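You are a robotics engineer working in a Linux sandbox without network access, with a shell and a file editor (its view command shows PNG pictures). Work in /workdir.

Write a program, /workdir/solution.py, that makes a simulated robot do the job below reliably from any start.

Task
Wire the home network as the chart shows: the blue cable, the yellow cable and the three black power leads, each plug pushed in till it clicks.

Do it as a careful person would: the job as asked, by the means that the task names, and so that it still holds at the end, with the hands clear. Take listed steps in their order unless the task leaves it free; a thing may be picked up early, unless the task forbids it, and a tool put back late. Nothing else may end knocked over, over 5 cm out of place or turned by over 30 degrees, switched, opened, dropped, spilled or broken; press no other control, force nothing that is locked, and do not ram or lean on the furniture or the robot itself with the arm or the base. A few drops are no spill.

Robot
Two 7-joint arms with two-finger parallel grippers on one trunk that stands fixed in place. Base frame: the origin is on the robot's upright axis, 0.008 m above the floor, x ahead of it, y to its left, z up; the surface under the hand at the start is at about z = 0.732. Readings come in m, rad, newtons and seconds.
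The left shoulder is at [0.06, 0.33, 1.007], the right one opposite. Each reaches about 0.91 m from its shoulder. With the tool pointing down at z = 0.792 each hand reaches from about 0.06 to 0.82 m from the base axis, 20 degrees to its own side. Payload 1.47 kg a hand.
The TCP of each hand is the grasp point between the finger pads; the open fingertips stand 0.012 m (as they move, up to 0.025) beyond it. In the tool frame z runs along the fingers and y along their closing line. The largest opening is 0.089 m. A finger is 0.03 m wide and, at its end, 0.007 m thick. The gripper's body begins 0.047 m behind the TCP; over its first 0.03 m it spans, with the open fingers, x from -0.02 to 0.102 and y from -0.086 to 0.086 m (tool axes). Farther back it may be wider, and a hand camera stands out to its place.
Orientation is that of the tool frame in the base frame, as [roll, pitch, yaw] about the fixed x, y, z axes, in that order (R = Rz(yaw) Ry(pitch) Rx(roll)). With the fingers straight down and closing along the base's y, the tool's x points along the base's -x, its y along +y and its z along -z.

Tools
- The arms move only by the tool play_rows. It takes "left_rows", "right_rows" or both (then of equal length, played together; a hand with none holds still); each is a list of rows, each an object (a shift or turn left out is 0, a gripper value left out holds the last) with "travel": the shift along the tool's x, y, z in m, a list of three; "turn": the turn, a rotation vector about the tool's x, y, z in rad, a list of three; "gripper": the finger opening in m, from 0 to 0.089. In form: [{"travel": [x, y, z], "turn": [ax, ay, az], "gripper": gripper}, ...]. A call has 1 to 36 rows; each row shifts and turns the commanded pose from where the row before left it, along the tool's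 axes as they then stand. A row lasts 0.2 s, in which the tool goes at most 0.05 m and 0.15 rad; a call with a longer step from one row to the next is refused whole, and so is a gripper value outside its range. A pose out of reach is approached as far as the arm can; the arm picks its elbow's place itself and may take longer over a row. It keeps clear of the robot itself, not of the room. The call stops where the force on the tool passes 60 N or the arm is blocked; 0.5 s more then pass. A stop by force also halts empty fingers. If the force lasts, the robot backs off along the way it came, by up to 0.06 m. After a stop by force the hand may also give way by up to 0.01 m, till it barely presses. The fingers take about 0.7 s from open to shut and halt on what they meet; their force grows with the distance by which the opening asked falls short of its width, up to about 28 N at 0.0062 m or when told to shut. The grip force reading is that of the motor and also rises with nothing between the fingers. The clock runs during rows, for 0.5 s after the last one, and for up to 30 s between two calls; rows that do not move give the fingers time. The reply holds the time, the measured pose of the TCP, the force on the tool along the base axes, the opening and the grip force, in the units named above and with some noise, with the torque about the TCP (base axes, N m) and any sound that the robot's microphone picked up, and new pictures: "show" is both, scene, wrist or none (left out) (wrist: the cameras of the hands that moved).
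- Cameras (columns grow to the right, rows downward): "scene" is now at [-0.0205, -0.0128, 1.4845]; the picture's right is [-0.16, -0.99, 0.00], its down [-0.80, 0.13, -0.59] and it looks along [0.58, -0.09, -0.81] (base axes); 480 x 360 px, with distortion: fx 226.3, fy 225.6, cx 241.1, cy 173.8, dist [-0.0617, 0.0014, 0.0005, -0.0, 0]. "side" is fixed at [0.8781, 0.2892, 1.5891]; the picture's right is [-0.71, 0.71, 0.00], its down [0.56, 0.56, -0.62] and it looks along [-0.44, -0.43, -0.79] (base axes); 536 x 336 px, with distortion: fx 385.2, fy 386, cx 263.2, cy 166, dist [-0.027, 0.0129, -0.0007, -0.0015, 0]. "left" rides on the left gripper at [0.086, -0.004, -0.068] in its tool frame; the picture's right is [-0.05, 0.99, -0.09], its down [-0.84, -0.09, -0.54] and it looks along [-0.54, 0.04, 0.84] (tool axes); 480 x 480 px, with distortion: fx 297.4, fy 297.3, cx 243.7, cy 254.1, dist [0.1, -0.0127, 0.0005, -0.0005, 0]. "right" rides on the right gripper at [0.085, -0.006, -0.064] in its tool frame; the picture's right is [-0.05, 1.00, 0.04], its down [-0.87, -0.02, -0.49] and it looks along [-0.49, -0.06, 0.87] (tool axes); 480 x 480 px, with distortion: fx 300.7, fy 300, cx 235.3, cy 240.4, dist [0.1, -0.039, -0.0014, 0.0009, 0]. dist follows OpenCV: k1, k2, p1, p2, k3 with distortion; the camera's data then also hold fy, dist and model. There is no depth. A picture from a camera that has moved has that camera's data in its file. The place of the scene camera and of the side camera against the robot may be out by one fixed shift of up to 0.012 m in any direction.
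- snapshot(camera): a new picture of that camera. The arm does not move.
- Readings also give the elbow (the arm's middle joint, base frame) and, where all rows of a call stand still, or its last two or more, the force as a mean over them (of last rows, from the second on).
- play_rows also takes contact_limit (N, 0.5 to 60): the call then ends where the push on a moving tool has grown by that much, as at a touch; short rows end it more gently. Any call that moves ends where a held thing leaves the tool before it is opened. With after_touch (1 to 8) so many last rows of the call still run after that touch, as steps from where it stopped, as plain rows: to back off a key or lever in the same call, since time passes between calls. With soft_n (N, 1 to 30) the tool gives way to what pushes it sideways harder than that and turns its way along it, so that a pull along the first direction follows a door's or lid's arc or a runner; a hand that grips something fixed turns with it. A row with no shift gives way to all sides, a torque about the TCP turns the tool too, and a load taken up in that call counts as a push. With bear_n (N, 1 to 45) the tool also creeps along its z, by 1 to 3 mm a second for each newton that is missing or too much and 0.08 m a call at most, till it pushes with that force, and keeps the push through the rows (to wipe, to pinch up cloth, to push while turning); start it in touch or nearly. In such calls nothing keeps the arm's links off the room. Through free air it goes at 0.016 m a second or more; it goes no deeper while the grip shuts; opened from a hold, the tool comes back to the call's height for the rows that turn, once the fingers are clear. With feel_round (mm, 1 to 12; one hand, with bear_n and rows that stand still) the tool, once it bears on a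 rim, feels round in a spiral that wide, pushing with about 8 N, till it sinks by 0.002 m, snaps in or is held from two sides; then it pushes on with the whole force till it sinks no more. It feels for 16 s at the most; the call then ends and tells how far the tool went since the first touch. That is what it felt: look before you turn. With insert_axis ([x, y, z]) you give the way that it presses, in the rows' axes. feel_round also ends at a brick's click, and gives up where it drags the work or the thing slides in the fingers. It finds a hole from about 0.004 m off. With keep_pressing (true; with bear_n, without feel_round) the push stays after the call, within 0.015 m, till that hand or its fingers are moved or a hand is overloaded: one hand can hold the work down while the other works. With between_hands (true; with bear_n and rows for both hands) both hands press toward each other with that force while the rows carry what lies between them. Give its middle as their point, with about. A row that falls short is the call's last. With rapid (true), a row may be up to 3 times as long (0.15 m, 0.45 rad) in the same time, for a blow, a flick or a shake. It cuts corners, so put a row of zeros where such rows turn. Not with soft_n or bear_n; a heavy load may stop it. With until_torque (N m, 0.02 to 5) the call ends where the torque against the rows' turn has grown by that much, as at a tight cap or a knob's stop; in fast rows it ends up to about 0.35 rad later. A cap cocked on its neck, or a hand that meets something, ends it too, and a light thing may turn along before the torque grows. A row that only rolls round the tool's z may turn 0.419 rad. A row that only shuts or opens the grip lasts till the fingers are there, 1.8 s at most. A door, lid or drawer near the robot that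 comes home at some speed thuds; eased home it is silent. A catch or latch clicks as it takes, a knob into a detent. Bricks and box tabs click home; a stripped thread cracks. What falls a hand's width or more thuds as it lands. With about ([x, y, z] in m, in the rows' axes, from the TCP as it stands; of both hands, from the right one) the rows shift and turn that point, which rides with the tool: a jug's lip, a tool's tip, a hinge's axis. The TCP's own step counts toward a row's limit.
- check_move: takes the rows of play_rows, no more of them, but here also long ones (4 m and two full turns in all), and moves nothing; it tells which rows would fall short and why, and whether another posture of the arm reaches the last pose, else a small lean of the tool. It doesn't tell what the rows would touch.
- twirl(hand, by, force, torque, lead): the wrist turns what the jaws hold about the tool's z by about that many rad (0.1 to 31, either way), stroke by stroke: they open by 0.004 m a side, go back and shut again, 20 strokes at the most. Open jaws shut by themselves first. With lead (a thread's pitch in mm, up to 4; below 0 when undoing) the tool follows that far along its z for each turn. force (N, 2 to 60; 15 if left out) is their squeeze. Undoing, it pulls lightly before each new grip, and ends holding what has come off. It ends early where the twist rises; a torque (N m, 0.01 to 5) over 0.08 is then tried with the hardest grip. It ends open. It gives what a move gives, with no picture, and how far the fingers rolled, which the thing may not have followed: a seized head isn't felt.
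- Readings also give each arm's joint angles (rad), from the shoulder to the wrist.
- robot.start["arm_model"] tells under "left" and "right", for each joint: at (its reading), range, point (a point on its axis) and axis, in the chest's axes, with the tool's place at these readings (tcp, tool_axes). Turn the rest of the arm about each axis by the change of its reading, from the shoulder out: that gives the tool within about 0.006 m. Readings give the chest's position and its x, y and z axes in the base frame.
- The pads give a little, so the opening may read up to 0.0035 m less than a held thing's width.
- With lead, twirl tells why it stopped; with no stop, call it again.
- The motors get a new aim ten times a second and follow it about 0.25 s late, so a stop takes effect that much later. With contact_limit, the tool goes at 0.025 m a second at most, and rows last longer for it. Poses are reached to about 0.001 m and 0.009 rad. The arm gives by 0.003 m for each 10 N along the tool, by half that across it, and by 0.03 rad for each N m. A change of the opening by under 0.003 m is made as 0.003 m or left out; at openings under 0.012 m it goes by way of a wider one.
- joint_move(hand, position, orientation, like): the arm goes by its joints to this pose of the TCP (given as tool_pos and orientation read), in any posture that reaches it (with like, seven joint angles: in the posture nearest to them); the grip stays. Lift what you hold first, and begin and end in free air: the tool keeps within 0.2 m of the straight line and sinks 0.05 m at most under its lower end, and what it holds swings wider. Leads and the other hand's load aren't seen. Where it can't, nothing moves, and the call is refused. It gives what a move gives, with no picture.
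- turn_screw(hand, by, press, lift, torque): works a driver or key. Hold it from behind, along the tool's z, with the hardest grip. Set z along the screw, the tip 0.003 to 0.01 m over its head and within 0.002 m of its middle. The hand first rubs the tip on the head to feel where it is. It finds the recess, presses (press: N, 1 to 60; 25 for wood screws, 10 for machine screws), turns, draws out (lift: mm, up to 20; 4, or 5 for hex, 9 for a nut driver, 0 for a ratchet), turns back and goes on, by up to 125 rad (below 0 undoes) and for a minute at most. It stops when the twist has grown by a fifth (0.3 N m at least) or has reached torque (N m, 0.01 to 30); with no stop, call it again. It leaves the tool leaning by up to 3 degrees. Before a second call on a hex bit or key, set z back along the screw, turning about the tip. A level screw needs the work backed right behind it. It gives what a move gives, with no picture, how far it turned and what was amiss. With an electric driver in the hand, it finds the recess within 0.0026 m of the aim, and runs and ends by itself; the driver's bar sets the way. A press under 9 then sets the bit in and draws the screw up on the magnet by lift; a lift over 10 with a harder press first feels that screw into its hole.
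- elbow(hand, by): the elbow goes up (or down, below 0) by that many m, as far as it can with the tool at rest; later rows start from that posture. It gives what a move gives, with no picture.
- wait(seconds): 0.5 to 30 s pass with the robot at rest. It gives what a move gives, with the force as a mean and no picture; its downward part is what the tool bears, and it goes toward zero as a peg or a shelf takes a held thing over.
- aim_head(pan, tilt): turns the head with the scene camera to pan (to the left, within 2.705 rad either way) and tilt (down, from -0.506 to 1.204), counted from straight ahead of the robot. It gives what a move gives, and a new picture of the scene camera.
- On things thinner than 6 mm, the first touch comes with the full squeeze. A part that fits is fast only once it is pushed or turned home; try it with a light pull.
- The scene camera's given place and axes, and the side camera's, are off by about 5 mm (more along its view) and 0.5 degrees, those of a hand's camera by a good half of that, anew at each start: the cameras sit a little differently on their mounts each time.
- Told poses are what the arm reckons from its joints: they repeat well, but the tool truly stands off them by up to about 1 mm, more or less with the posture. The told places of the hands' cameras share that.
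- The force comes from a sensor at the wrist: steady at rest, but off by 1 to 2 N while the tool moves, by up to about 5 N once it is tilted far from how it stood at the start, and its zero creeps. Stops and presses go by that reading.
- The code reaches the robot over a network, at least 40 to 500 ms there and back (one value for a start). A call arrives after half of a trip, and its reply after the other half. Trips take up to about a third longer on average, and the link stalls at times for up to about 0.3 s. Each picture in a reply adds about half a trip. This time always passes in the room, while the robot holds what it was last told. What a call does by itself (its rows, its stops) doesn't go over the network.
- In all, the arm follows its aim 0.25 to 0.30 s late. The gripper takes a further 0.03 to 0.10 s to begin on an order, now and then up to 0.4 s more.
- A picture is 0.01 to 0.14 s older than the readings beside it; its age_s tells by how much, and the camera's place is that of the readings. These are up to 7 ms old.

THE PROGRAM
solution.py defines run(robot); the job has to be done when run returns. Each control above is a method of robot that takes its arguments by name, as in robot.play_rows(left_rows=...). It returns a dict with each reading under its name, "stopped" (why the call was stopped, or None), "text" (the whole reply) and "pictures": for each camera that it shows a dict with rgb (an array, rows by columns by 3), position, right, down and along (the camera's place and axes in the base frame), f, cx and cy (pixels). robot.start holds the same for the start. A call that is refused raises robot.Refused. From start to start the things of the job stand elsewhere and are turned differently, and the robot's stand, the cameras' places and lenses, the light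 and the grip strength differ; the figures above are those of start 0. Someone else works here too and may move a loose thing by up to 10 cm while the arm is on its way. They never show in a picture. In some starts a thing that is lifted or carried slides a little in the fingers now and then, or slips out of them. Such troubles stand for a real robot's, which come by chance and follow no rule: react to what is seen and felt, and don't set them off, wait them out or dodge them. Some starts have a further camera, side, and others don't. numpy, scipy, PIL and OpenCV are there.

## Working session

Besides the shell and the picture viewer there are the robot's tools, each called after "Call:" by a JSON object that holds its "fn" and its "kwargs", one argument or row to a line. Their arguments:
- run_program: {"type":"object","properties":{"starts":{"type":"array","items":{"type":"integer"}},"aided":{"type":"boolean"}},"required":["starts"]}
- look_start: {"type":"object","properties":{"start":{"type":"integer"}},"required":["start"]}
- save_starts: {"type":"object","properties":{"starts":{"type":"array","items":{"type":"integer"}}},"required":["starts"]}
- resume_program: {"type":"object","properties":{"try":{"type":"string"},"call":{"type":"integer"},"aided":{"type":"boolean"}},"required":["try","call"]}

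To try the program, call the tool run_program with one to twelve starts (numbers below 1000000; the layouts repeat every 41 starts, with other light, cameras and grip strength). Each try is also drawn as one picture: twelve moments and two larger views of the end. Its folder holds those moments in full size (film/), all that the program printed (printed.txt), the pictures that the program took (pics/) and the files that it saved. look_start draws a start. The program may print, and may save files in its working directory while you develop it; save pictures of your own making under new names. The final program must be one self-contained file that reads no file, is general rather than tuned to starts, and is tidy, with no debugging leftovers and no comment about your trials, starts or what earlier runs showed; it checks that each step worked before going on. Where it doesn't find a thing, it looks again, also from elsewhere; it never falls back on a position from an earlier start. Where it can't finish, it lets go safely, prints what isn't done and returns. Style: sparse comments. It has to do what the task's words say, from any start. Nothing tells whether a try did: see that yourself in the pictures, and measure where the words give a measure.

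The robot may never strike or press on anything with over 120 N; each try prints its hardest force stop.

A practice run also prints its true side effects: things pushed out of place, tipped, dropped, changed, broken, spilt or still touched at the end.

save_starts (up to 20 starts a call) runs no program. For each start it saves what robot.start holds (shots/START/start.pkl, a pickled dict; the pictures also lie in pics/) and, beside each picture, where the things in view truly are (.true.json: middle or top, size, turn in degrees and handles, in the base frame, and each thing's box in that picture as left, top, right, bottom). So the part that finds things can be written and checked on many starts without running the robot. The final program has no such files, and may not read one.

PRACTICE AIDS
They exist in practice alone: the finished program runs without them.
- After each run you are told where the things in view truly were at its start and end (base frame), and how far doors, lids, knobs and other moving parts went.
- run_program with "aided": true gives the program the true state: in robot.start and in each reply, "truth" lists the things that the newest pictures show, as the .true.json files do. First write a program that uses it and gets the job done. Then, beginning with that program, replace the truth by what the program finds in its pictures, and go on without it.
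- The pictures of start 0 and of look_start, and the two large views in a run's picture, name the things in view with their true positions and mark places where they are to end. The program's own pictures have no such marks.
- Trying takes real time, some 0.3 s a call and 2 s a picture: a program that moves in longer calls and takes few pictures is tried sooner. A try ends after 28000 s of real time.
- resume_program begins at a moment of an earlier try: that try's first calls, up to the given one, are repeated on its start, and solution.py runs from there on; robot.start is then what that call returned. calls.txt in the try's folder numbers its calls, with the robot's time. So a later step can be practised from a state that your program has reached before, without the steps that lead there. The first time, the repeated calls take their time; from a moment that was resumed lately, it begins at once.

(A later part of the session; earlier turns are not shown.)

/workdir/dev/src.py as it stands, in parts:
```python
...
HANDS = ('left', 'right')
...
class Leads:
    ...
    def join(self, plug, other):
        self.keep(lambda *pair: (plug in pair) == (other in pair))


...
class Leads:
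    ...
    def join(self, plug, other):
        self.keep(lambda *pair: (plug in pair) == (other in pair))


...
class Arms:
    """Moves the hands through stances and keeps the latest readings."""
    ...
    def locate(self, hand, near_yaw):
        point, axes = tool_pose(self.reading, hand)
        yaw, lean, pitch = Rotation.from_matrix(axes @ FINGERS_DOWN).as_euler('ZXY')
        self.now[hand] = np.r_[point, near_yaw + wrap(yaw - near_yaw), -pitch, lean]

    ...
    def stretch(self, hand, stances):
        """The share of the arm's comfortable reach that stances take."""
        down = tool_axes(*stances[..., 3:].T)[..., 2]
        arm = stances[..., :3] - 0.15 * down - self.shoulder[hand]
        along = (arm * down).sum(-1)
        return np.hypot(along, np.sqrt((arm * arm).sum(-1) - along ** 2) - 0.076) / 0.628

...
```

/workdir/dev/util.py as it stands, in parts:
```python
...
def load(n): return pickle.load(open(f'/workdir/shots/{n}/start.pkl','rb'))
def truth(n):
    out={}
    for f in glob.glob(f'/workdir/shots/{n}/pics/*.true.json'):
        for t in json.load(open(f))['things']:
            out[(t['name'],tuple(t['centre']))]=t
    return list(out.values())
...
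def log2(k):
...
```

```bash
cd /workdir/dev && cat p4_plugs.py; cat p2_row.py; cat ed.py
```

```text
# ---------------------------------------------------------------- the table and the cables

MIDDLE = 0.32       # along the row
# Where plugs are sought, each with its least match: the table, on cords, in the air, on the devices, the next table.
SEARCHES = ((0.2, -0.13, 0.86, 0.004, 0.34, 0.007), (0.55, -0.13, 0.86, 0.01, 0.32, 0.018),
            (0.6, -0.13, 0.86, 0.04, 0.32, 0.03), (0.62, -0.13, 0.86, -0.08, 0.01, 0.078),
            (0.55, 0.84, 1.1, -0.05, 0.34, 0.007))


@dataclass(frozen=True)
class Kind:
    half: tuple     # half the length, width and height of a plug's body
    nose: float     # length of its metal end
    relief: float   # radius of its strain relief
    cord: float     # radius of the cord
    length: float   # from plug to plug when taut


KINDS = {'black': Kind((0.014, 0.006, 0.006), 0.009, 0.0033, 0.00175, 0.563),
         'yellow': Kind((0.0145, 0.0075, 0.0065), 0.012, 0.004, 0.0025, 0.444),
         'blue': Kind((0.0145, 0.0075, 0.0065), 0.012, 0.004, 0.0025, 0.604)}


@dataclass(eq=False)
class Plug:
    colour: str
    pose: np.ndarray = None     # middle of the body, then yaw, pitch and roll
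    match: float = 0.0          # 0 while it isn't seen
    end: str = None             # which end of its cable it was at first
    home: float = None          # where along the row it was first seen
    socket: int = None
    seated: bool = False
    tries: int = 0              # to plug it in
    shifts: int = 0             # tries to get it out of the way

    @property
    def kind(self):
        return KINDS[self.colour]

    @property
    def place(self):
        return self.pose[:3]

    @property
    def axis(self):
        return plug_axes(self.pose)[:, 0]

    @property
    def tip(self):
        return self.place + self.axis * (self.kind.half[0] + self.kind.nose)


def plug_axes(poses):
    return Rotation.from_euler('ZYX', poses[..., 3:] * [1, -1, 1]).as_matrix()


class Bench:
    """Table coordinates: along the row from its first socket, out from the devices' faces, up from the table."""

    def __init__(self, row, table):
        self.row, self.yaw, self.table = row, row[3], table
        self.origin = np.r_[row[:2], table]
        self.along, self.out = heading(self.yaw - np.pi / 2), -heading(self.yaw)
        self.axes = np.array([self.along, self.out, UP])

    def point(self, along, out, up):
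        return np.stack(np.broadcast_arrays(along, out, up), -1) @ self.axes + self.origin

    def grid(self, first, last, near, far, up):
        return self.point(np.arange(first, last, 0.002), np.arange(near, far, 0.002)[:, None], up)

    def coordinates(self, points):
        return np.moveaxis((points - self.origin) @ self.axes.T, -1, 0)


def ramp(value, low, high):
    return np.clip((value - low) / (high - low), 0, 1)


def paint(view, bench):
    """Gives the view a map, from 0 to 1, for each cable colour and one for anything that isn't bare table."""
    red, green, blue = np.moveaxis(blur(view.rgb, 0.8) + 3, 2, 0)
    pale, warm = 2 * blue / (red + green), (red - blue) / (red + blue + 6)
    top = bench.point(*lattice(np.arange(-0.08, 0.78, 0.01), np.arange(0.02, 0.29, 0.01), [0]).T)
    usual = view.at(view.masked(np.dstack([pale, warm, red])), top)
    usual = usual[np.isfinite(usual[:, 0])]
    usual_pale, usual_warm, usual_red = np.median(usual, 0) if len(usual) else (0.75, 0.15, 140)
    width = int(np.clip(0.016 * view.focal[0] / (view.eye[2] - bench.table), 8, 60))
    ground = cv2.medianBlur(np.minimum(red, 255).astype(np.uint8), 9)[1::3, 1::3]
    ground = cv2.resize(cv2.morphologyEx(ground, cv2.MORPH_CLOSE, disc(0.65 * width)), red.shape[::-1])
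    ground = np.minimum(blur(ground.astype(np.float32), width / 4), 1.2 * usual_red)
    tint = cv2.medianBlur((128 + 127 * warm).astype(np.uint8), 4 * width + 1) / 127 - 128 / 127
    grey = ramp(tint - warm, 0, 0.1)
    maps = {'yellow': ramp(pale / usual_pale, 0.9, 0.45), 'blue': ramp(warm, -0.06, -0.28)}
    maps['black'] = (ramp(red / ground - 0.2 * grey, 0.54, 0.28) * ramp(warm, -0.22, -0.1)
                     * ramp(warm, usual_warm + 0.17, usual_warm + 0.03))
    maps['any'] = np.max([*maps.values(), ramp(red / ground, 0.6, 0.4), ramp(grey, 0.6, 1)], 0)
    view.maps = {name: view.masked(image) for name, image in maps.items()}
    return view


def seen(views, name, points):
    return np.array([view.at(view.maps[name], points) for view in views])


def known_mean(values, axis=0):
    return np.nansum(values, axis) / np.maximum(np.isfinite(values).sum(axis), 1)


def occupied(views, points):
    """Low where at least one view sees the bare table through the point."""
    return np.nan_to_num(np.fmin.reduce(seen(views, 'any', points), 0), nan=0.5)


def outline_match(views, colour, poses, margin):
    """How well the outlines of a plug's body at these poses fit the views, up to about 1."""
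    half, rounding = np.array(KINDS[colour].half), 0.0015
    centre, axes = poses[:, :3], np.moveaxis(plug_axes(poses), 2, 0)
    steps, fills = [], []
    for view in views:
        points, normals = [], []
        for i, stops in enumerate((np.linspace(-0.85, 0.85, 7), (-0.7, -0.55, 0.55, 0.7), (0,))):
            normal = unit(np.cross(axes[i], centre - view.eye))
            rim = rounding * normal + sum(np.sign((normal * axes[j]).sum(1, keepdims=True))
                                          * (half[j] - rounding) * axes[j] for j in range(3) if j != i)
            points += [centre + stop * half[i] * axes[i] + side * rim for stop in stops for side in (1, -1)]
            normals += [normal, -normal] * len(stops)
        points, normals = np.array(points), np.array(normals) * margin
        inside, outside = view.at(view.maps[colour], np.array([points - normals, points + normals]))
        steps.append(inside - outside)
        fills.append(view.at(view.maps[colour], centre + span(0.01, 0.005)[:, None, None] * axes[0]))
    steps = known_mean(np.array(steps))
    sides, ends = steps[:14].mean(0), steps[14:].mean(0)
    return (sides + ends + 2 * np.minimum(sides, 1.5 * ends)) / 4 * known_mean(np.array(fills)).mean(0)


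def tail_match(views, colour, pose):
    """How much the views show a strain relief and a cord behind a body at this pose."""
    kind, (ahead, left, _) = KINDS[colour], plug_axes(pose).T
    rear = pose[:3] - ahead * kind.half[0]
    back, side = lattice(np.arange(0.004, 0.0091, 0.001), span(kind.relief * 0.7, kind.relief * 0.35)).T
    relief = known_mean(seen(views, colour, rear - back[:, None] * ahead + side[:, None] * left)).mean()
    fan = unit(span(0.6, 0.1)[:, None] * left - ahead)
    cord = rear - 0.009 * ahead + fan[:, None] * np.arange(0.003, 0.016, 0.002)[:, None]
    return relief + known_mean(seen(views, colour, cord)).mean(1).max() / 2


def fit_plug(views, colour, place, heights, close):
    """The plug that best fits the views near place. Only close views tell its pitch and roll."""
    def score(margin):
        return lambda p: outline_match(views, colour, p, margin) - 0.05 * np.abs(p[:, 4:]).sum(1)
    poses = np.r_[place, 0, 0, 0] + lattice(
        span(0.006, 0.003), span(0.006, 0.003), heights, np.arange(12) * np.pi / 12, [0], [0])
    ends = known_mean(seen(views, colour, placed(lattice([-0.022, -0.019, 0.019, 0.022], [0], [0]), poses)))
    pose = poses[(score(0.003)(poses) * (0.3 + ends.reshape(-1, 2, 2).mean(2).max(1))).argmax()]
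    pose, match = climb(score(0.002), pose, [0.002, 0.002, 0.002 * close, 0.13, 0, 0], 2)
    if close:
        pose, match = climb(score(0.0015), pose, [0.001, 0.001, 0.002, 0.05, 0.15, 0.25], 1)
        pose, _ = climb(score(0.0007), pose, [0.0005, 0.0005, 0.001, 0.025, 0.06, 0.12], 3)
    turned = np.r_[pose[:3], wrap(pose[3] + np.pi), -pose[4:]]
    tails = [tail_match(views, colour, p) for p in (pose, turned)]
    beyond = placed(lattice(np.arange(0.03, 0.05, 0.003), span(0.004, 0.002), [0]), np.array([pose, turned]))
    stripe = known_mean(seen(views, colour, beyond)).mean(1).max()
    match *= (0.6 + 0.4 * ramp(max(tails), 0.4, 1.0)) * (1 - 0.6 * ramp(stripe, 0.75, 0.9) * (match < 0.5))
    return Plug(colour, (pose, turned)[int(np.argmax(tails))], match)


def find_plugs(views, colour, grid, close=False):
    """Plugs of a colour, the best first, near the points of a level grid 0.002 m fine."""
    shown, plugs = known_mean(seen(views, colour, grid)).astype(np.float32), []
    while len(plugs) < 40:
        blobs = blur(shown, 1.8)
        if blobs.max() < 0.5:
            break
        place = grid.reshape(-1, 3)[blobs.argmax()]
        showing = [view for view in views if np.isfinite(view.at(view.maps[colour], place))] or views
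        plugs.append(fit_plug(showing, colour, place, [-0.004, 0, 0.004, 0.008] if close else [0], close))
        ahead, aside, _ = np.moveaxis(np.abs((grid - plugs[-1].place) @ plug_axes(plugs[-1].pose * [1, 1, 1, 1, 0, 0])), 2, 0)
        shown[(ahead < 0.018) & (aside < 0.007) | (np.linalg.norm(grid - place, axis=2) < 0.003)] = 0
    return distinct(plugs)


def distinct(plugs):
    plugs = sorted(plugs, key=lambda p: -p.match)
    return [p for i, p in enumerate(plugs)
            if p.match > 0.2 and all(np.linalg.norm((p.place - q.place)[:2]) > 0.0105 for q in plugs[:i])]


def settle(views, bench, plug):
    """Refits a plug that lies about flat on the table as lying exactly so."""
    rest, pitch = bench.table + plug.kind.half[2], abs(plug.pose[4])
    if plug.place[2] - rest + 0.008 * pitch < 0.002:
        plug.pose, _ = climb(lambda poses: outline_match(views, plug.colour, poses, 0.0008),
                             np.r_[plug.pose[:2], rest, plug.pose[3], 0, 0], [0.0006, 0.0006, 0, 0.02, 0, 0], 3)
    else:
        plug.pose[2] = max(plug.pose[2], rest + 0.01 * pitch)


def in_socket(views, bench, colour, mouth):
    """How clearly a plug stands out of the socket, up to 1."""
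    near = sorted(views, key=lambda view: np.linalg.norm(view.eye - mouth))[:4]
    body = mouth + np.arange(0.016, 0.033, 0.002)[:, None] * bench.out
    left, middle, right = known_mean(seen(near, colour, body + span(0.016, 0.016)[:, None, None] * bench.along)).mean(1)
    return middle - min(left, right)


def follow(plugs, found, bench, within=1.0):
    """Gives each known plug the pose of the found one that most likely is it. Returns pairs that may be mixed up."""
    def doubt(plug, other):
        if plug.pose is None:
            return 0.36 + 0.3 * ramp(SIDE[plug.end] * (bench.coordinates(other.place)[0] - MIDDLE), -0.05, 0.1)
        distance = np.linalg.norm(plug.place - other.place)
        change = distance + 0.02 * abs(wrap(plug.pose[3] - other.pose[3]))
        return 0.12 + 0.06 * np.log1p(change / 0.003) + (distance > within)
    costs = np.array([[doubt(plug, other) - other.match for other in found] + [0] * len(plugs) for plug in plugs])
    chosen = linear_sum_assignment(costs)[1]
    for plug, j in zip(plugs, chosen):
        plug.pose, plug.match = (found[j].pose, found[j].match) if j < len(found) else (plug.pose, 0.0)
    own = costs[:, chosen]
    return [(plugs[i], plugs[j]) for i, j in itertools.combinations(range(len(plugs)), 2)
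            if plugs[i].end == plugs[j].end and own[i, j] + own[j, i] - own[i, i] - own[j, j] < 0.06]


class Leads:
    """What is known of which plugs share a cord: the orders of the right ends that may match the left ends."""

    def __init__(self, plugs):
        self.left, right = ([plug for plug in plugs if plug.end == end] for end in HANDS)
        self.orders = [order for order in itertools.permutations(right)
                       if all(a.colour == b.colour for a, b in zip(self.left, order))]

    def pairs(self):
        return list(zip(self.left, self.orders[0]))

    def partners(self, plug):
        return list({pair[pair[0] is plug]: 0 for order in self.orders for pair in zip(self.left, order) if plug in pair})

    def mix(self, a, b):
        for order in list(self.orders):
            i, j = map((self.left if a.end == 'left' else order).index, (a, b))
            swapped = tuple(order[{i: j, j: i}.get(k, k)] for k in range(len(order)))
            if swapped not in self.orders:
                self.orders.append(swapped)

    def keep(self, possible):
        """Keeps the orders whose pairs are all possible. If there is none, loose plugs must have been mixed up."""
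        for _ in range(3):
            kept = [order for order in self.orders if all(map(possible, self.left, order))]
            if kept:
                self.orders = kept
                return
            for a, b in itertools.combinations(self.left + list(self.orders[0]), 2):
                if (a.colour, a.end) == (b.colour, b.end) and not a.seated and not b.seated:
                    self.mix(a, b)

    def check_lengths(self):
        self.keep(lambda a, b: min(a.match, b.match) < 0.5 or np.linalg.norm(a.place - b.place) < a.kind.length + 0.012)

    def join(self, plug, other):
        self.keep(lambda *pair: (plug in pair) == (other in pair))


def trace_cord(views, bench, plug, length):
    """Points along a plug's cord, as rows of x, y, z and the cord's heading."""
    point, yaw = plug.place - plug.axis * (plug.kind.half[0] + 0.009), plug.pose[3] + np.pi
    turns, steps, path, gap = span(0.77, 0.07), np.arange(0.004, 0.021, 0.002), [], 0
    while len(path) * 0.008 < length and gap < 4:
        point[2] = max(bench.table + plug.kind.cord, point[2] - 0.001)
        probes = point + heading(yaw + turns)[:, None] * steps[:, None]
        shown = np.average(known_mean(seen(views, plug.colour, probes)), 1, 0.028 - steps)
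        best = (shown - 0.3 * turns ** 2).argmax()
        gap = gap + 1 if shown[best] < 0.25 else 0
        yaw += turns[best]
        point = point + 0.008 * heading(yaw)
        path.append(np.r_[point, yaw])
    return np.array(path[:len(path) - gap]).reshape(-1, 4)


def fit_cord(views, bench, colour, spot, swing=0.3):
    """The piece of cord near a spot (x, y, z, heading), which may hang above the table; and its match."""
    side, up, turn = lattice(span(0.007, 0.0005), np.arange(0.002, 0.025, 0.002), span(swing, 0.1)).T
    poses = np.c_[spot[:2] + side[:, None] * heading(spot[3] + np.pi / 2)[:2], bench.table + up, spot[3] + turn]
    shown = known_mean(seen(views, colour, placed(lattice(span(0.014, 0.002), span(0.001, 0.001), [0]), poses))).mean(1)
    best = (shown - 15 * np.abs(side) - 3 * up).argmax()
    return poses[best], shown[best]


# ---------------------------------------------------------------- the row of devices

# Row frame: origin at the first socket, x into the devices, y to the left, z up.
SOCKET_Y = -0.001 * np.array([0, 60, 154, 197.8, 241.5, 287.2, 383, 430.8, 478.6, 574.5, 620.1, 660, 700])
SOCKET_ROUND = np.array([1, 0, 0, 0, 0, 1, 1, 1, 1, 1, 0, 0, 0], bool)
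SOCKET_DEVICE = np.array([0, 0, 1, 1, 1, 1, 2, 2, 2, 3, 3, 3, 3])
DEVICE_Y = -0.001 * np.array([[-30, 98], [127, 316], [356, 506], [552, 723]])
SOCKET_HEIGHT = 0.0445
DEVICE_TOP = 0.026


def body_pairs():
    """Pairs of points of which the first looks brighter: the white devices against their surroundings."""
    tv, modem, battery, router = DEVICE_Y
    pairs = []
    for white, other in ((modem, tv), (router, battery)):
        for y, far in zip(np.linspace(white[0] - 0.015, white[1] + 0.015, 5),
                          np.linspace(other[0] - 0.015, other[1] + 0.015, 5)):
            pairs += [((0, y, 0.012), (-0.002, y, -0.03)), ((0, y, 0.005), (0, far, 0.005)),
                      ((0.03, y, DEVICE_TOP), (0.03, far, DEVICE_TOP))]
        for y, out in ((white[0], 1), (white[1], -1)):
            pairs += [((x, y - out * 0.012, z), (x, y + out * 0.035, z)) for x, z in ((0, 0), (0.03, DEVICE_TOP))]
    pairs += [((-0.03, y, -SOCKET_HEIGHT), (-0.002, y, -0.03)) for y in np.linspace(0.02, -0.71, 14)]
    return np.array(pairs)


def socket_pairs(index, margin):
    """Pairs of points across the rim of a socket's dark hole."""
    if SOCKET_ROUND[index]:
        out = heading(np.arange(12) * np.pi / 6)[:, :2]
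        rim = 0.0033 * out
    else:
        out = np.repeat([[1, 0], [-1, 0], [0, 1], [0, -1]], 3, 0)
        rim = (out + out[:, ::-1] * np.tile([-0.6, 0, 0.6], 4)[:, None]) * [0.0066, 0.0049]
    pairs = np.stack([rim + margin * out, rim - margin * out], 1) + [SOCKET_Y[index], 0]
    return np.pad(pairs, ((0, 0), (0, 0), (1, 0)))


def contrast(views, images, pairs, poses, cap):
    """For each pose and pair: the capped contrast summed over the views, and how many views show it."""
    points = placed(pairs.reshape(-1, 3), poses)
    total, count = 0, 0
    for view, image in zip(views, images):
        values = view.at(image, points)
        step = np.clip(values[:, 0::2] - values[:, 1::2], -cap, cap) / cap
        total, count = total + np.nan_to_num(step), count + np.isfinite(step)
    return total, count


def pair_score(views, sigma, pairs, cap):
    images = [v.brightness(sigma) for v in views]

    def score(poses):
        total, count = contrast(views, images, pairs, poses, cap)
        return (total / np.maximum(count, 1)).mean(1)
    return score


def find_row(views):
    """The row's pose (x, y, z, yaw) from distant views, and how well its sockets match."""
    bodies = pair_score(views, 3.0, body_pairs(), 0.6)
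    poses = lattice(np.arange(0.42, 0.9, 0.012), span(0.32, 0.02), [0.785], span(0.42, 0.03))
    poses[:, :3] -= heading(poses[:, 3] + np.pi / 2) * SOCKET_Y[-1] / 2
    values = np.concatenate([bodies(part) for part in np.array_split(poses, 16)])
    holes = pair_score(views, 0.8, np.concatenate([socket_pairs(i, 0.0025) for i in range(len(SOCKET_Y))]), 0.5)

    def both(p):
        return holes(p) + 0.5 * bodies(p)
    found = []
    for k in np.argsort(-values)[:3]:
        rough, _ = climb(bodies, poses[k], [0.006, 0.01, 0, 0.015], 2)
        near = lattice(span(0.018, 0.003), span(0.024, 0.004), span(0.008, 0.008), span(0.03, 0.01))
        near[:, 0] += near[:, 3] * SOCKET_Y[-1] / 2 - near[:, 2]
        near = rough + near
        for j in np.argsort(-both(near))[:4]:
            found.append(climb(both, near[j], [0.002, 0.002, 0.002, 0.005], 3))
    pose = max(found, key=lambda f: f[1])[0]
    return pose, float(holes(pose[None])[0])


def find_sockets(views, row, device):
    """The places of one device's sockets from close views, and how well each matches."""
    members = np.flatnonzero(SOCKET_DEVICE == device)
    middle = np.array([0, SOCKET_Y[members].mean(), 0])
    whole = pair_score(views, 1.5, np.concatenate([socket_pairs(i, 0.002) for i in members]) - middle, 0.5)
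    near = np.r_[placed(middle, row[None])[0, 0], row[3]] + lattice(
        span(0.028, 0.002), span(0.026, 0.002), span(0.016, 0.002), span(0.03, 0.03))
    values = np.concatenate([whole(part) for part in np.array_split(near, 8)])
    pose, _ = climb(whole, near[values.argmax()], [0.001, 0.001, 0.001, 0.015], 2)
    places, matches = [], []
    for i in members:
        own = np.array([0, SOCKET_Y[i], 0])
        guess = np.r_[placed(own - middle, pose[None])[0, 0], pose[3]]
        guess, match = climb(pair_score(views, 1.0, socket_pairs(i, 0.0015) - own, 0.4), guess, [0.001] * 3 + [0], 1)
        guess, _ = climb(pair_score(views, 1.0, socket_pairs(i, 0.0007) - own, 1.5), guess, [0.0006] * 3 + [0], 4)
        places.append(guess[:3])
        matches.append(match)
    return np.array(places), np.array(matches)
def sub(f,*pairs):
    s=open(f).read()
    for a,b in pairs:
        if isinstance(a,tuple):
            assert s.count(a[0])==1,(f,a,s.count(a[0])); i=s.index(a[0]); j=s.index(a[1],i+1); s=s[:i]+b+s[j:]
        else:
            assert s.count(a)==1,(f,a,s.count(a)); s=s.replace(a,b)
    open(f,'w').write(s)
```

```bash
cd /workdir/dev && cat base.py util.py | head -80; cat w.sh; ls ../runs | tail -30; ls ../shots | wc -l
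```

```text
import numpy as np, cv2, pickle, time, os
from scipy.spatial.transform import Rotation as Rot
DOWN=np.diag([-1.,1,-1])
def Rz(a): return Rot.from_rotvec([0,0,a]).as_matrix()
def Ry(a): return Rot.from_rotvec([0,a,0]).as_matrix()
def Rx(a): return Rot.from_rotvec([a,0,0]).as_matrix()
def tool(yaw,tilt=0): return Rz(yaw)@Ry(-tilt)@DOWN
class B:
    def __init__(s,robot):
        s.r=robot; s.last=robot.start; s.log=[]; s.t0=time.time()
    def pose(s,h):
        return np.array(s.last[h+'_tool_pos']),Rot.from_euler('xyz',s.last[h+'_orientation']).as_matrix()
    def rows(s,h,way,step=.04,ang=.12,grip=None):
        p,R=s.pose(h); out=[]
        for q,S in way:
            q=np.array(q,float)
            rv=Rot.from_matrix(R.T@S).as_rotvec()
            n=max(1,int(np.ceil(max(np.linalg.norm(q-p)/step,np.linalg.norm(rv)/ang))))
            d=(q-p)/n
            for i in range(n):
                out.append({'travel':(R.T@d).tolist(),'turn':(rv/n).tolist()})
                R=R@Rot.from_rotvec(rv/n).as_matrix()
            p=q
        if grip is not None: out[0]['gripper']=grip
        return out
    def call(s,name,tag='',**k):
        t=time.time()
        r=getattr(s.r,name)(**k)
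        if 'left_tool_pos' in r or 'right_tool_pos' in r: s.last={**s.last,**r}
        s.log.append((tag,name,dict(r)))
        return r
    def go(s,h,way,tag='',step=.04,ang=.12,grip=None,still=0,**k):
        rows=s.rows(h,way,step,ang,grip)+[{}]*still
        while len(rows)>36:
            s.call('play_rows',**{h+'_rows':rows[:36]}); rows=rows[36:]
        r=s.call('play_rows',tag,**{h+'_rows':rows},**k)
        s.rep(h,tag,r,way[-1])
        return r
    def rep(s,h,tag,r,w=None):
        p,R=s.pose(h)
        e='' if w is None else 'err %s %.3f'%(np.round((p-w[0])*1000,1),Rot.from_matrix(R.T@w[1]).magnitude())
        ex={k:v for k,v in r.items() if not k.startswith(('left','right','chest','head')) and k not in('text','pictures','t','truth','stopped')}
        print('[%.0f] %s t=%.1f'%(time.time()-s.t0,tag,r['t']),p,e,'F',r[h+'_contact_force'],'w',r[h+'_grip_width'],r[h+'_grasp_force'],r['stopped'] or '',ex or '')
    def dump(s): pickle.dump(s.log,open('log.pkl','wb'))
import pickle, json, numpy as np, cv2, glob, os
def load(n): return pickle.load(open(f'/workdir/shots/{n}/start.pkl','rb'))
def truth(n):
    out={}
    for f in glob.glob(f'/workdir/shots/{n}/pics/*.true.json'):
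        for t in json.load(open(f))['things']:
            out[(t['name'],tuple(t['centre']))]=t
    return list(out.values())
def save(name,rgb,s=1):
    if s!=1: rgb=cv2.resize(rgb,None,fx=s,fy=s,interpolation=cv2.INTER_CUBIC)
    if rgb.ndim==2: rgb=np.dstack([rgb]*3)
    cv2.imwrite('/workdir/v/'+name+'.png',np.ascontiguousarray(rgb[...,::-1]))
def tile(ims,n):
    h=max(i.shape[0] for i in ims); w=max(i.shape[1] for i in ims)
    r=(len(ims)+n-1)//n
    o=np.zeros((r*h,n*w,3),np.uint8)
    for k,i in enumerate(ims):
        if i.ndim==2: i=np.dstack([i]*3)
        o[k//n*h:k//n*h+i.shape[0],k%n*w:k%n*w+i.shape[1]]=i
    return o
def lab(im,t):
    im=np.ascontiguousarray(im.copy()); cv2.putText(im,str(t),(3,15),0,.5,(255,255,0),1); return im
def rundir(k): return sorted(glob.glob('/workdir/runs/%03d_*'%k))[0]
def log(k): return pickle.load(open(rundir(k)+'/log.pkl','rb'))
def pics(k): return [(t,c,p) for t,n,r in log(k) for c,p in (r.get('pictures') or {}).items()]
class Cam:
    def __init__(s,p):
        s.rgb=p['rgb']; s.o=np.array(p['position'],float)
        R=np.array([p['right'],p['down'],p['along']],float); u,_,vt=np.linalg.svd(R); s.R=u@vt
        s.K=np.array([[p['f'],0,p['cx']],[0,p.get('fy',p['f']),p['cy']],[0,0,1.]]); s.d=np.array(p.get('dist',[0]*5),float)
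    def px(s,P):
        c=(np.asarray(P,float)-s.o)@s.R.T
        z=np.maximum(c[...,2],1e-3); x=c[...,0]/z; y=c[...,1]/z; r=np.minimum(x*x+y*y,2.2)
        k1,k2,p1,p2,k3=s.d; g=1+r*(k1+r*(k2+r*k3))
        u=x*g+2*p1*x*y+p2*(r+2*x*x); v=y*g+p1*(r+2*y*y)+2*p2*x*y
        return np.stack([s.K[0,0]*u+s.K[0,2],s.K[1,1]*v+s.K[1,2]],-1)
#!/bin/sh
# w.sh dir from to : one line per step
awk -v a=${2:-0} -v b=${3:-99999} '{c=substr($1,3)+0; if(c>=a && c<=b) print}' /workdir/runs/$1/dbg.txt | python3 -c "
import sys,re
o=''
for l in sys.stdin:
    m=re.match(r'\[c(\d+) t(\d+) r\d+\] (\S+) ?(.*)',l.strip())
    if not m: continue
    c,t,k,r=m.groups(); w=r.split()
    if k in('FETCH','SHIFT'): o+='\nc%s %s %s %s->%s'%(c,k[0],w[0][0],w[1]+')'+('!' if 'ERR' in r else ''),w[w.index('socket')+1])
    elif k=='grasp': o+=' g%s/%s'%(w[-5],w[-3].lstrip('0'))
    elif k=='inspect' and 'ERR' in r: o+=' '+r[r.index('ERR'):r.index(')')]
    elif k=='inspect:': o+=' NONE'
    elif k=='pick' and (float(w[1])>.003 or not -.0009<float(w[3])<.0016): o+=' short%s spare%s'%(w[1],w[3])
    elif k=='width' and not -.0009<float(w[0])<.0013: o+=' width'+w[0]
    elif k=='push': o+=' p%s:%s'%(w[0],w[2])
    elif k=='FEEL': o+=' F:'+w[1]
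    elif k=='SEATED': o+=' OK'
    elif k=='lay': o+=' lay(%d,%d,%d c%.2f)'%(float(w[1])*1e3,float(w[2])*1e3,float(w[3])*57.3,float(w[5]))
    elif k=='tow' and w[0]=='cord': o+=' tow%s/%s'%(w[3],w[5])
    elif k=='pinch': o+=' pinch'+w[0]
    elif k=='PAIRS': o+=' PAIRS'+w[-1]
    elif k=='HEARD' and 'snap' not in r: o+=' <'+r[:12]+'>'
    elif k=='STOP' and 'sank' not in r and 'snap' not in r: o+=' STOP:'+r[9:50]
    elif k in('SNAG','LOST','MOVED','MIX','UNSEATED','shove','JOINT_MOVE','SHORT','CRASH','haul','ROLLED'): o+=' '+k
print(o)
"
011_start2
011_start34
011_start35
011_start4
012_start0
012_start1
012_start10
012_start14
012_start25
012_start3
012_start34
012_start6
013_start0
013_start10
013_start14
013_start25
013_start3
013_start6
014_start0
014_start1
014_start13
014_start14
014_start19
014_start2
014_start25
014_start26
014_start3
014_start32
014_start40
014_start9
45
```

```bash
cd /workdir/runs && for d in 013_* 014_*; do f=$(find $d -name dbg.txt); [ -n "$f" ] && echo "$d $(grep -E '\] (push|FEEL|SEATED|before)' $f | awk '{ if ($4=="push") printf "p%s:%s ",$5,$7; else if ($4=="FEEL") printf "F "; else if ($4=="SEATED") printf "=%s ",$5; else printf "| %s ", substr($5,1,1)}' | sed 's/p14:[0-9.]* =/=/g')"; done
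```

```text
013_start0 | a p14:5.3 p28:10.1 =6 | a p14:4.4 p28:9.7 =8 | a p14:6.3 p28:8.4 p46:11.7 =5 | a p14:4.1 p28:8.9 =0 | l p14:7.1 p28:12.3 =1 | a p14:4.5 p28:8.9 =7 | a p14:3.4 p28:8.7 =9 | u p14:5.6 p28:11.1 =10 | u p14:7.3 p28:12.7 =4 
013_start10 | a =6 | a =5 | a =0 | l p14:0.1 F =1 | l p14:0.2 F =2 | a =7 | a =9 | u p14:1.4 F p28:7.9 p46:11.9 =10 | u =4 | a =8 
013_start14 | a p14:4.7 p28:7.5 p46:15.7 =6 | a p14:7.0 p28:8.5 =5 | a p14:4.3 p28:8.3 =8 | a p14:4.9 p28:9.3 =0 | a =7 | a p14:5.0 p28:9.1 =9 | u =10 | u =4 
013_start25 | a p14:4.6 p28:7.9 p46:15.2 =6 | a p14:4.3 p28:8.9 =5 | a p14:4.2 p28:8.6 =8 | a p14:3.2 p28:7.1 p46:15.3 F p28:15.4 p46:15.4 F p28:14.2 p46:14.8 F p28:14.1 p46:14.8 | a p14:5.1 p28:7.3 p46:15.7 F p28:14.0 p46:14.9 F p28:15.4 p46:15.5 F p28:15.4 p46:15.4 | a p14:5.4 p28:9.2 =0 | l p14:6.1 p28:10.6 =1 | l p14:0.6 F p28:7.0 p46:18.1 =2 | u p14:7.4 p28:12.5 =10 | u p14:7.3 p28:11.6 =4 | a p14:5.3 p28:8.2 =5 | a p14:5.1 p28:7.8 p46:15.1 F p28:14.9 p46:15.0 F p28:14.3 p46:14.8 F p28:15.4 p46:15.4 | a p14:4.0 p28:8.8 =7 
013_start3 | a =6 | a p14:6.6 p28:14.4 p46:14.4 F p28:14.3 p46:14.3 F p28:14.6 p46:14.6 F p28:14.4 p46:14.4 | a =5 | l =1 | l =2 | a =9 | a =7 | a =8 
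013_start6 | a =6 | a p14:7.3 p28:8.7 =5 | a =8 | a p14:4.3 p28:8.4 p46:14.6 F p28:14.4 p46:14.5 F p28:14.6 p46:14.7 F p28:14.3 p46:14.4 | a p14:7.1 p28:8.6 =0 | l =1 | l p14:6.3 p28:11.0 =2 | a p14:6.9 p28:8.4 =9 | a p14:5.0 p28:8.7 p46:14.7 F p28:14.5 p46:14.5 F =7 | u =10 | u p14:7.3 p28:11.5 =4 
014_start0 | a p14:4.4 p28:9.2 =6 | a p14:3.7 p28:8.7 =8 | a p14:2.5 p28:7.9 =5 | a p14:2.9 p28:8.0 =0 | l p14:-2.1 F p28:9.5 =1 | l p14:2.7 p28:6.0 p46:10.8 =2 | a p14:4.2 p28:9.5 =7 | a p14:3.4 p28:8.6 =9 | u p14:6.1 p28:11.4 =10 | u p14:5.5 p28:10.6 =4 
014_start1 | a =6 | a p14:3.7 p28:9.6 =8 | a p14:4.8 p28:9.7 =5 | a p14:5.5 p28:10.3 =0 | l p14:5.9 p28:7.7 p46:12.4 =1 | l p14:5.1 p28:9.8 =2 | a p14:3.6 p28:8.9 =7 | u p14:6.1 p28:11.5 =10 | u p14:-0.4 F p28:5.6 p46:11.8 =4 | a p14:7.5 p28:9.8 =9 
014_start13 | a =6 | a =5 | a =8 | a =0 | l p14:-0.5 F =1 | l p14:10.8 p28:12.4 =2 | a =7 | a =9 | u p14:-0.3 F =10 | u p14:-0.3 F =4 
014_start14 | a p14:3.7 p28:8.6 =6 | a p14:4.1 p28:8.2 =8 | a p14:6.4 p28:9.0 =5 | l =1 | a p14:-2.9 F F p28:12.1 =0 | l =2 | a =7 | a p14:3.8 p28:8.6 =9 | u =10 | u =4 
014_start19 | a p14:2.8 p28:7.7 =6 | a p14:0.7 F p28:9.0 =8 | a p14:3.7 p28:8.7 =5 | l p14:6.9 p28:12.1 =1 | a p14:2.5 p28:7.6 =0 | l p14:-1.3 F p28:3.0 p46:9.4 =2 | a p14:1.8 F p28:7.3 =7 | a p14:3.3 p28:8.0 =9 | u p14:8.6 p28:12.9 =4 
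014_start2 | a =6 | a =5 | a p14:-0.2 F =8 | a =0 | a =9 | a =7 
014_start25 | a p14:4.3 p28:10.0 =6 | a p14:4.6 p28:8.8 =8 | a p14:3.4 p28:8.1 =5 | a p14:2.7 p28:7.8 =0 | l p14:6.3 p28:10.5 =1 | l p14:6.5 p28:11.8 =2 | a p14:4.7 p28:10.1 =7 | a p14:4.3 p28:9.0 =9 | u p14:6.7 p28:11.5 =10 | u p14:0.4 F p28:14.2 =4 
014_start26 | a =6 | a =8 | a =5 | a =0 | l =1 | l =2 | a =7 | a =6 | a =9 | u =10 | u =4 
014_start3 | a =6 | a =5 | a =8 | a =0 | l =1 | l p14:6.9 p28:15.5 =2 | a =9 | a =7 | u =10 | u =4 
014_start32 | a p14:5.0 p28:12.8 =6 | a =8 | a p14:4.9 p28:13.0 =5 | l p14:5.2 p28:15.4 p46:18.7 | l p14:7.5 p28:16.3 =1 | a p14:8.2 p28:10.8 =0 | l p14:-0.8 F p28:14.1 p46:22.2 | l p14:-2.8 F =2 | a p14:4.0 p28:12.6 p46:15.1 | a p14:7.5 p28:10.5 =7 | a =9 | u p14:0.6 F =10 | u p14:7.8 p28:14.8 p46:18.5 | u p14:-0.1 F =4 
014_start40 | a p14:6.4 p28:9.5 =6 | a p14:4.4 p28:8.7 =5 | a p14:2.3 p28:6.5 =8 | a p14:4.9 p28:8.4 =0 | l =1 | l =2 | a p14:6.0 p28:9.6 =7 | a p14:4.7 p28:9.0 =9 | u =4 
014_start9 | a =6 | a =5 | a p14:4.7 p28:12.1 p46:15.2 | a =8 | a =0 | l =1 | l =2 | a =9 | a =7 | u p14:-1.2 F =10 | u =4 
```

```bash
cd /workdir/dev && cat > x15.py <<'E'
from util import *
rows=pickle.load(open('rows.pkl','rb'))
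for n in sorted(rows):
    r=rows[n]
    r=np.array(r[0] if len(r)==2 else r)
    T=[t for t in truth(n) if 'plug' in t['name']]
    al=np.array([np.sin(r[3]),-np.cos(r[3])]); out=-np.array([np.cos(r[3]),np.sin(r[3])])
    L=sorted([(round((np.array(t['centre'][:2])-r[:2])@out*1000),t['name'].split()[0][2] if 0 else [c for c in('black','blue','yellow') if c in t['name']][0][2],round(t['centre'][0]*1000),round(t['centre'][1]*1000)) for t in T])
    print(n,len(L),' '.join('%s%d'%(c,d) for d,c,x,y in L if d<32),'|',' '.join('%s(%d,%d)'%(c,x,y) for d,c,x,y in L if x<300))
E
python3 x15.py
```

```text
Traceback (most recent call last):
  File "/workdir/dev/x15.py", line 7, in <module>
    al=np.array([np.sin(r[3]),-np.cos(r[3])]); out=-np.array([np.cos(r[3]),np.sin(r[3])])
                        ~^^^
IndexError: too many indices for array: array is 0-dimensional, but 1 were indexed
```

```bash
cd /workdir/dev && cat x14.py; python3 x14.py 014_start19 014_start40 2>&1 | cut -c1-330 | head -20
```

```text
# SHORT moves: stretch where the arm ended
import sys,re; from util import *; from src import *
np.set_printoptions(precision=2,suppress=True,linewidth=200)
lo=[]
for r in sys.argv[1:]:
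    L=log2('/workdir/runs/'+r); A=Arms.__new__(Arms); s=L[0][2]; A.shoulder={h:np.add(s['chest position'],s['arm_model'][h]['point'][0]) for h in HANDS}; A.now={}; last=None
    for i,e in enumerate(L[1:],1):
        A.reading=e[2]; t=[l for l in e[2]['text'].split('\n') if 'out of reach' in l]
        for h in HANDS:
            if h+'_rows' not in e[3]: continue
            A.locate(h,0); st=A.stretch(h,A.now[h])
            if not t: lo.append(round(float(st),2))
            if t and st<1.0 and (last is None or np.abs(last-A.now[h]).max()>.12):
                last=A.now[h]; print(r[4:],i,e[0][-16:],h[0],A.now[h],'st %.2f'%st,np.array(e[2][h+'_joint angles'])); T=t[0]
print(sorted(lo)[:30]); print(T); print(s['arm_model']['right']['range'])
start19 211 _step/fetch/pick r [ 0.23 -0.49  0.82 -1.25  0.04  0.  ] st 0.24 [-2.63  2.02  1.87  2.93 -1.42  2.07 -1.62]
start19 278 ook_closely/look r [ 0.23 -0.41  0.85 -0.01 -0.05 -0.01] st 0.19 [-2.41  1.79  2.08  2.96 -1.08  1.92 -2.56]
start19 282 _step/fetch/pick r [ 0.23 -0.46  0.85 -1.36  0.01  0.  ] st 0.21 [-2.63  1.74  2.02  2.95 -1.18  1.82 -1.45]
start19 300 ook_closely/look r [ 0.23 -0.41  0.85 -0.01 -0.05 -0.  ] st 0.19 [-2.41  1.79  2.08  2.96 -1.08  1.93 -2.56]
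start19 309 fetch/tow/drag r [ 0.23 -0.34  0.85 -1.73 -0.02  0.  ] st 0.16 [-2.96  1.17  2.77  3.16 -0.35  1.15 -1.24]
start19 317 ook_closely/look r [ 0.23 -0.42  0.85 -0.02 -0.05 -0.  ] st 0.19 [-2.56  1.61  2.1   2.96 -1.03  1.75 -2.69]
start19 321 _step/fetch/pick r [ 0.23 -0.46  0.85 -1.41  0.02 -0.  ] st 0.21 [-2.56  1.9   2.01  2.94 -1.22  1.99 -1.35]
start19 329 ook_closely/look r [ 0.23 -0.41  0.85 -0.01 -0.05 -0.  ] st 0.19 [-2.44  1.76  2.08  2.96 -1.08  1.9  -2.59]
start19 333 _step/fetch/pick r [ 0.23 -0.46  0.85 -1.42  0.02  0.01] st 0.21 [-2.54  1.97  2.    2.94 -1.24  2.04 -1.34]
start19 341 ook_closely/look r [ 0.23 -0.41  0.85 -0.01 -0.05 -0.  ] st 0.19 [-2.41  1.78  2.08  2.96 -1.07  1.91 -2.56]
start19 350 fetch/tow/drag r [ 0.24 -0.34  0.85 -1.69 -0.02  0.  ] st 0.16 [-2.96  1.16  2.78  3.16 -0.35  1.13 -1.28]
start19 358 ook_closely/look r [ 0.23 -0.42  0.85 -0.01 -0.05 -0.  ] st 0.19 [-2.56  1.59  2.11  2.96 -1.02  1.73 -2.7 ]
start19 362 _step/fetch/pick r [ 0.23 -0.46  0.85 -1.4   0.02  0.  ] st 0.21 [-2.54  1.98  2.01  2.95 -1.25  2.06 -1.36]
start19 370 ook_closely/look r [ 0.23 -0.41  0.85 -0.01 -0.05 -0.  ] st 0.19 [-2.45  1.76  2.08  2.95 -1.08  1.89 -2.6 ]
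start19 374 _step/fetch/pick r [ 0.23 -0.46  0.85 -1.41  0.02  0.  ] st 0.21 [-2.54  1.95  2.01  2.94 -1.24  2.04 -1.34]
start19 385 ook_closely/look r [ 0.23 -0.41  0.85 -0.01 -0.05 -0.01] st 0.19 [-2.37  1.82  2.05  2.95 -1.12  1.96 -2.53]
start19 389 fetch/tow/drag r [ 0.23 -0.34  0.85 -1.71 -0.01 -0.  ] st 0.16 [-2.95  1.17  2.78  3.16 -0.35  1.15 -1.24]
start19 397 ook_closely/look r [ 0.23 -0.42  0.86 -0.01 -0.05  0.  ] st 0.19 [-2.57  1.59  2.11  2.96 -1.02  1.74 -2.71]
start19 401 _step/fetch/pick r [ 0.22 -0.45  0.85 -1.46  0.03  0.  ] st 0.20 [-2.5   2.05  2.02  2.95 -1.26  2.13 -1.26]
start40 188 wn/carry/guarded r [ 0.27 -0.38  0.83 -0.08  0.04  0.  ] st 0.22 [-2.95  0.89  2.54  3.07 -0.59  0.91 -2.91]
```

```bash
cd /workdir/dev && python3 -c "
import pickle; r=pickle.load(open('rows.pkl','rb')); k=list(r)[0]; print(type(r),len(r),k,r[k])"; python3 x14.py 014_start19 014_start40 2>&1 | cut -c1-500 | tail -3; sed -n 36,70p util.py; python3 -c "
from util import *
s=load(0); import numpy as np
for k,v in s['arm_model']['right'].items(): print(k,v)"
```

```text
<class 'dict'> 40 0 ({'left': array([ 0.0041815 , -0.00075434, -0.00731627]), 'right': array([-0.00315358,  0.00132105,  0.0004095 ])}, array([ 0.64601798,  0.20109965,  0.7765    , -0.10125   ]))
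[0.16, 0.16, 0.16, 0.18, 0.18, 0.18, 0.18, 0.19, 0.19, 0.2, 0.2, 0.2, 0.2, 0.2, 0.21, 0.21, 0.21, 0.21, 0.21, 0.21, 0.21, 0.22, 0.22, 0.22, 0.22, 0.22, 0.22, 0.22, 0.22, 0.22]
right hand out of reach, approached as far as the arm can: row 13 (row 13: the arm would meet the robot's body; short by 0.02 m and 0.0 rad)
[[-3.05433, 3.05433], [-2.02458, 2.05949], [-3.05433, 3.05433], [-0.05236, 3.15905], [-3.05433, 3.05433], [-1.65806, 3.10669], [-3.05433, 3.05433]]
        return np.stack([s.K[0,0]*u+s.K[0,2],s.K[1,1]*v+s.K[1,2]],-1)
    def ray(s,uv):
        n=cv2.undistortPoints(np.array(uv,float).reshape(-1,1,2),s.K,s.d).reshape(-1,2)
        d=np.c_[n,np.ones(len(n))]@s.R; d/=np.linalg.norm(d,axis=1)[:,None]
        return d.reshape(np.shape(uv)[:-1]+(3,))
    def sample(s,P,img=None):
        m=s.px(P).astype(np.float32)
        return cv2.remap(s.rgb if img is None else img,m[...,0],m[...,1],cv2.INTER_CUBIC)
def tri(obs):
    A=np.zeros((3,3)); b=np.zeros(3)
    for c,uv in obs:
        d=c.ray(uv); M=np.eye(3)-np.outer(d,d); A+=M; b+=M@c.o
    P=np.linalg.solve(A,b)
    return P,[np.round(c.px(P)-uv,1) for c,uv in obs]
def grid(o,u,v,us,vs): return np.asarray(o)+np.asarray(us)[None,:,None]*np.asarray(u)+np.asarray(vs)[:,None,None]*np.asarray(v)
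from scipy.spatial.transform import Rotation as Rot
def pose(r,h): return np.array(r[h+'_tool_pos']),Rot.from_euler('xyz',r[h+'_orientation']).as_matrix()
STARTS=[n for n in range(41) if n!=8]
def log2(k):
    d=rundir(k) if isinstance(k,int) else k
    f=open(d+'/log.pks','rb');out=[]
    while 1:
        try: e=pickle.load(f)
        except Exception: return out
        for c,p in e[2]['pictures'].items(): e[2]['pictures'][c]=Lazy(p)
        if out:
            for k_,v in out[-1][2].items():
                if k_.startswith(('left_','right_')): e[2].setdefault(k_,v)
        out.append(e)
class Lazy(dict):
    def __getitem__(s,k):
        v=dict.__getitem__(s,k)
        return cv2.imdecode(v,1)[...,::-1 if s.get('jpg') else 1] if k=='rgb' else v
def states(d):
    f=open(d+'/state.pks','rb'); S=[]
at [1.35647, -0.88785, -0.79622, 2.11412, -0.59463, 1.70972, -2.45097]
range [[-3.05433, 3.05433], [-2.02458, 2.05949], [-3.05433, 3.05433], [-0.05236, 3.15905], [-3.05433, 3.05433], [-1.65806, 3.10669], [-3.05433, 3.05433]]
point [[0.06, -0.33, 0.0], [0.06, -0.33, 0.0], [0.0117, -0.5521, 0.1849], [0.0533, -0.5374, 0.2134], [0.3355, -0.3604, 0.3243], [0.3355, -0.3604, 0.3243], [0.3941, -0.3121, 0.2273]]
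axis [[0.0, 0.0, 1.0], [-0.9771, 0.2127, 0.0], [-0.165, -0.758, 0.631], [-0.5875, 0.5894, 0.5544], [0.7634, 0.6309, 0.1383], [-0.637, 0.7709, -0.0005], [0.0001, -0.0005, -1.0]]
slides [False, False, False, False, False, False, False]
tcp [0.3941, -0.3122, 0.0775]
tool_axes [[-1.0, 0.0001, -0.0001], [0.0001, 1.0, -0.0005], [0.0001, -0.0005, -1.0]]
```

```bash
cd /workdir/dev && sed -i 's/r=np.array(r\[0\] if len(r)==2 else r)/r=r[1]/' x15.py && python3 x15.py | paste -sd';' 
```

```text
0 10  | ;1 10 u-35 | l(298,-210) l(288,225) u(293,-398);2 10  | ;3 10 a19 a19 | u(264,-308) l(255,113);4 10  | u(293,-479) l(288,-254) u(279,126) a(248,183);5 10 a16 a23 | u(252,337);6 10 a31 | u(297,384);7 10 a27 | u(291,273) a(268,352);9 10 a9 a23 | ;10 10 a-2 | ;11 10 a16 | ;12 10 a10 a15 | u(270,199);13 10 a14 a28 | u(253,-314);14 10 a11 a22 a28 | ;15 10 a13 | ;16 10 a17 | a(281,314);17 10  | ;18 10 a11 | u(276,-394);19 10  | u(262,101) u(229,-499);20 10 a27 a30 | u(274,-214);21 10 a28 | ;22 10 a24 | ;23 10  | u(279,105);24 10 a24 | ;25 10 a2 a30 | l(292,252) l(290,-162);26 10 a15 a22 | ;27 10 a25 | l(296,418) u(275,257) u(291,-341);28 10  | ;29 10 a-6 a20 | l(286,188) u(265,190) u(299,-411);30 10 a14 a30 | ;31 10 a13 | u(289,280);32 10 a18 a23 | u(288,-306);33 10  | u(272,332) u(297,-231);34 10  | u(288,256);35 10  | u(278,326);36 10 a19 | ;37 10 a1 l28 | ;38 10 l28 | ;39 10 a7 | ;40 10  | a(258,-251) l(257,-120) u(274,185)
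```

```bash
cd /workdir/dev && cat > x16.py <<'E'
import sys,re; from util import *; from src import *
np.set_printoptions(precision=2,suppress=True,linewidth=200)
lo=[]
for r in sorted(glob.glob('/workdir/runs/01[234]_*')):
    try: L=log2(r)
    except Exception: continue
    A=Arms.__new__(Arms); s=L[0][2]; A.shoulder={h:np.add(s['chest position'],s['arm_model'][h]['point'][0]) for h in HANDS}; A.now={}
    for i,e in enumerate(L[1:],1):
        if len(e)<4: break
        A.reading=e[2]; t=[l for l in e[2]['text'].split('\n') if 'out of reach' in l]
        for h in HANDS:
            if h+'_rows' not in e[3]: continue
            A.locate(h,0); st=A.stretch(h,A.now[h])
            if not t and e[0].endswith('grip') and st<.42: lo.append((round(float(st),2),r[14:],i,h[0],A.now[h],np.array(e[2][h+'_joint angles'])))
for l in sorted(lo,key=lambda l:l[0])[:16]: print(*l)
E
python3 x16.py; ./w.sh 014_start40 150 330 | cut -c1-200
```

```text
0.23 014_start13 253 r [ 0.26 -0.3   0.78 -1.9   0.04 -0.  ] [-2.76  0.59  2.75  3.16 -0.45  0.59 -0.81]
0.23 014_start40 191 r [ 0.27 -0.38  0.81 -0.09  0.04 -0.  ] [-3.06  0.75  2.63  3.11 -0.5   0.74 -2.98]
0.25 014_start13 266 r [ 0.26 -0.3   0.77 -1.97  0.04  0.  ] [-2.71  0.47  2.73  3.15 -0.47  0.5  -0.69]
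0.25 014_start3 468 r [ 0.27 -0.3   0.78 -1.89  0.04 -0.  ] [-2.65  0.51  2.65  3.11 -0.52  0.56 -0.74]
0.27 014_start40 204 r [ 0.26 -0.24  0.78 -1.84  0.04 -0.  ] [-2.3   0.46  2.56  3.08 -0.56  0.56 -0.5 ]
0.29 014_start32 397 r [ 0.29 -0.31  0.76 -1.57  0.04 -0.  ] [-2.57  0.36  2.52  3.06 -0.61  0.45 -1.03]
0.29 014_start40 131 l [ 0.31  0.28  0.78  2.27 -0.2  -0.  ] [-2.69  0.39  2.73  3.13 -0.05  0.23 -0.77]
0.3 013_start25 556 r [ 0.28 -0.41  0.76 -0.   -0.04 -0.01] [-2.32  1.17  1.63  2.92 -1.41  1.23 -2.56]
0.3 013_start25 558 r [ 0.28 -0.41  0.76 -0.   -0.04 -0.  ] [-2.33  1.17  1.65  2.92 -1.39  1.23 -2.57]
0.31 013_start6 102 l [ 0.28  0.2   0.78  0.28  0.   -0.  ] [-1.54  0.76  1.83  2.92 -1.11  0.84 -1.55]
0.31 014_start1 383 r [ 0.27 -0.46  0.76 -1.79  0.04 -0.  ] [-2.5   1.35  1.61  2.92 -1.51  1.38 -0.94]
0.32 013_start25 576 r [ 0.31 -0.36  0.76 -1.08 -0.04  0.  ] [-2.13  0.68  1.67  2.91 -1.13  0.72 -1.45]
0.32 013_start25 578 r [ 0.31 -0.36  0.76 -1.08 -0.04  0.  ] [-2.15  0.69  1.7   2.91 -1.12  0.74 -1.46]
0.32 013_start3 386 r [ 0.25 -0.16  0.78 -2.33 -0.01  0.  ] [-1.2   1.39  1.68  2.86 -1.42  1.42  0.85]
0.32 014_start1 194 l [ 0.28  0.22  0.76  1.11  0.03 -0.  ] [-1.93  0.3   2.23  2.98 -0.69  0.43 -1.06]
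0.32 014_start1 370 r [ 0.26 -0.46  0.77 -1.84 -0.4   0.  ] [-2.73  0.85  1.6   2.86 -0.78  0.83 -1.6 ]
 p14:12.1 OK
c159 F r a5(631,80,7,-77)->7 g1/.000 p14:6.0 p28:9.6 OK
c178 F r u9(698,185,7,-84)!->10 ERR -2.6 0.2 -0.7 69 t90 g1/.000 short0.0005 spare-0.0022 lay(690,240,-5 c0.00) SHORT SNAG SHORT SNAG SHORT
c196 F r a1(556,271,7,-103)->9 g1/.000 p14:4.7 p28:9.0 OK
c215 F r u9(786,289,7,-81)->10 SHORT g1/.000 SHORT
c227 F r u9(786,290,7,-77)->10 SHORT g1/.000 SHORT
c239 F r u9(786,289,7,-77)->10 SHORT g1/.000 tow0.0476/1.0476 SHORT
c251 F r u9(786,290,7,-81)->10 SHORT g1/.000 SHORT
c263 F l u8(214,208,7,65)->4 g1/.000 p14:11.5 OK haul pinch0.004 haul pinch0.004 haul pinch0.004
```

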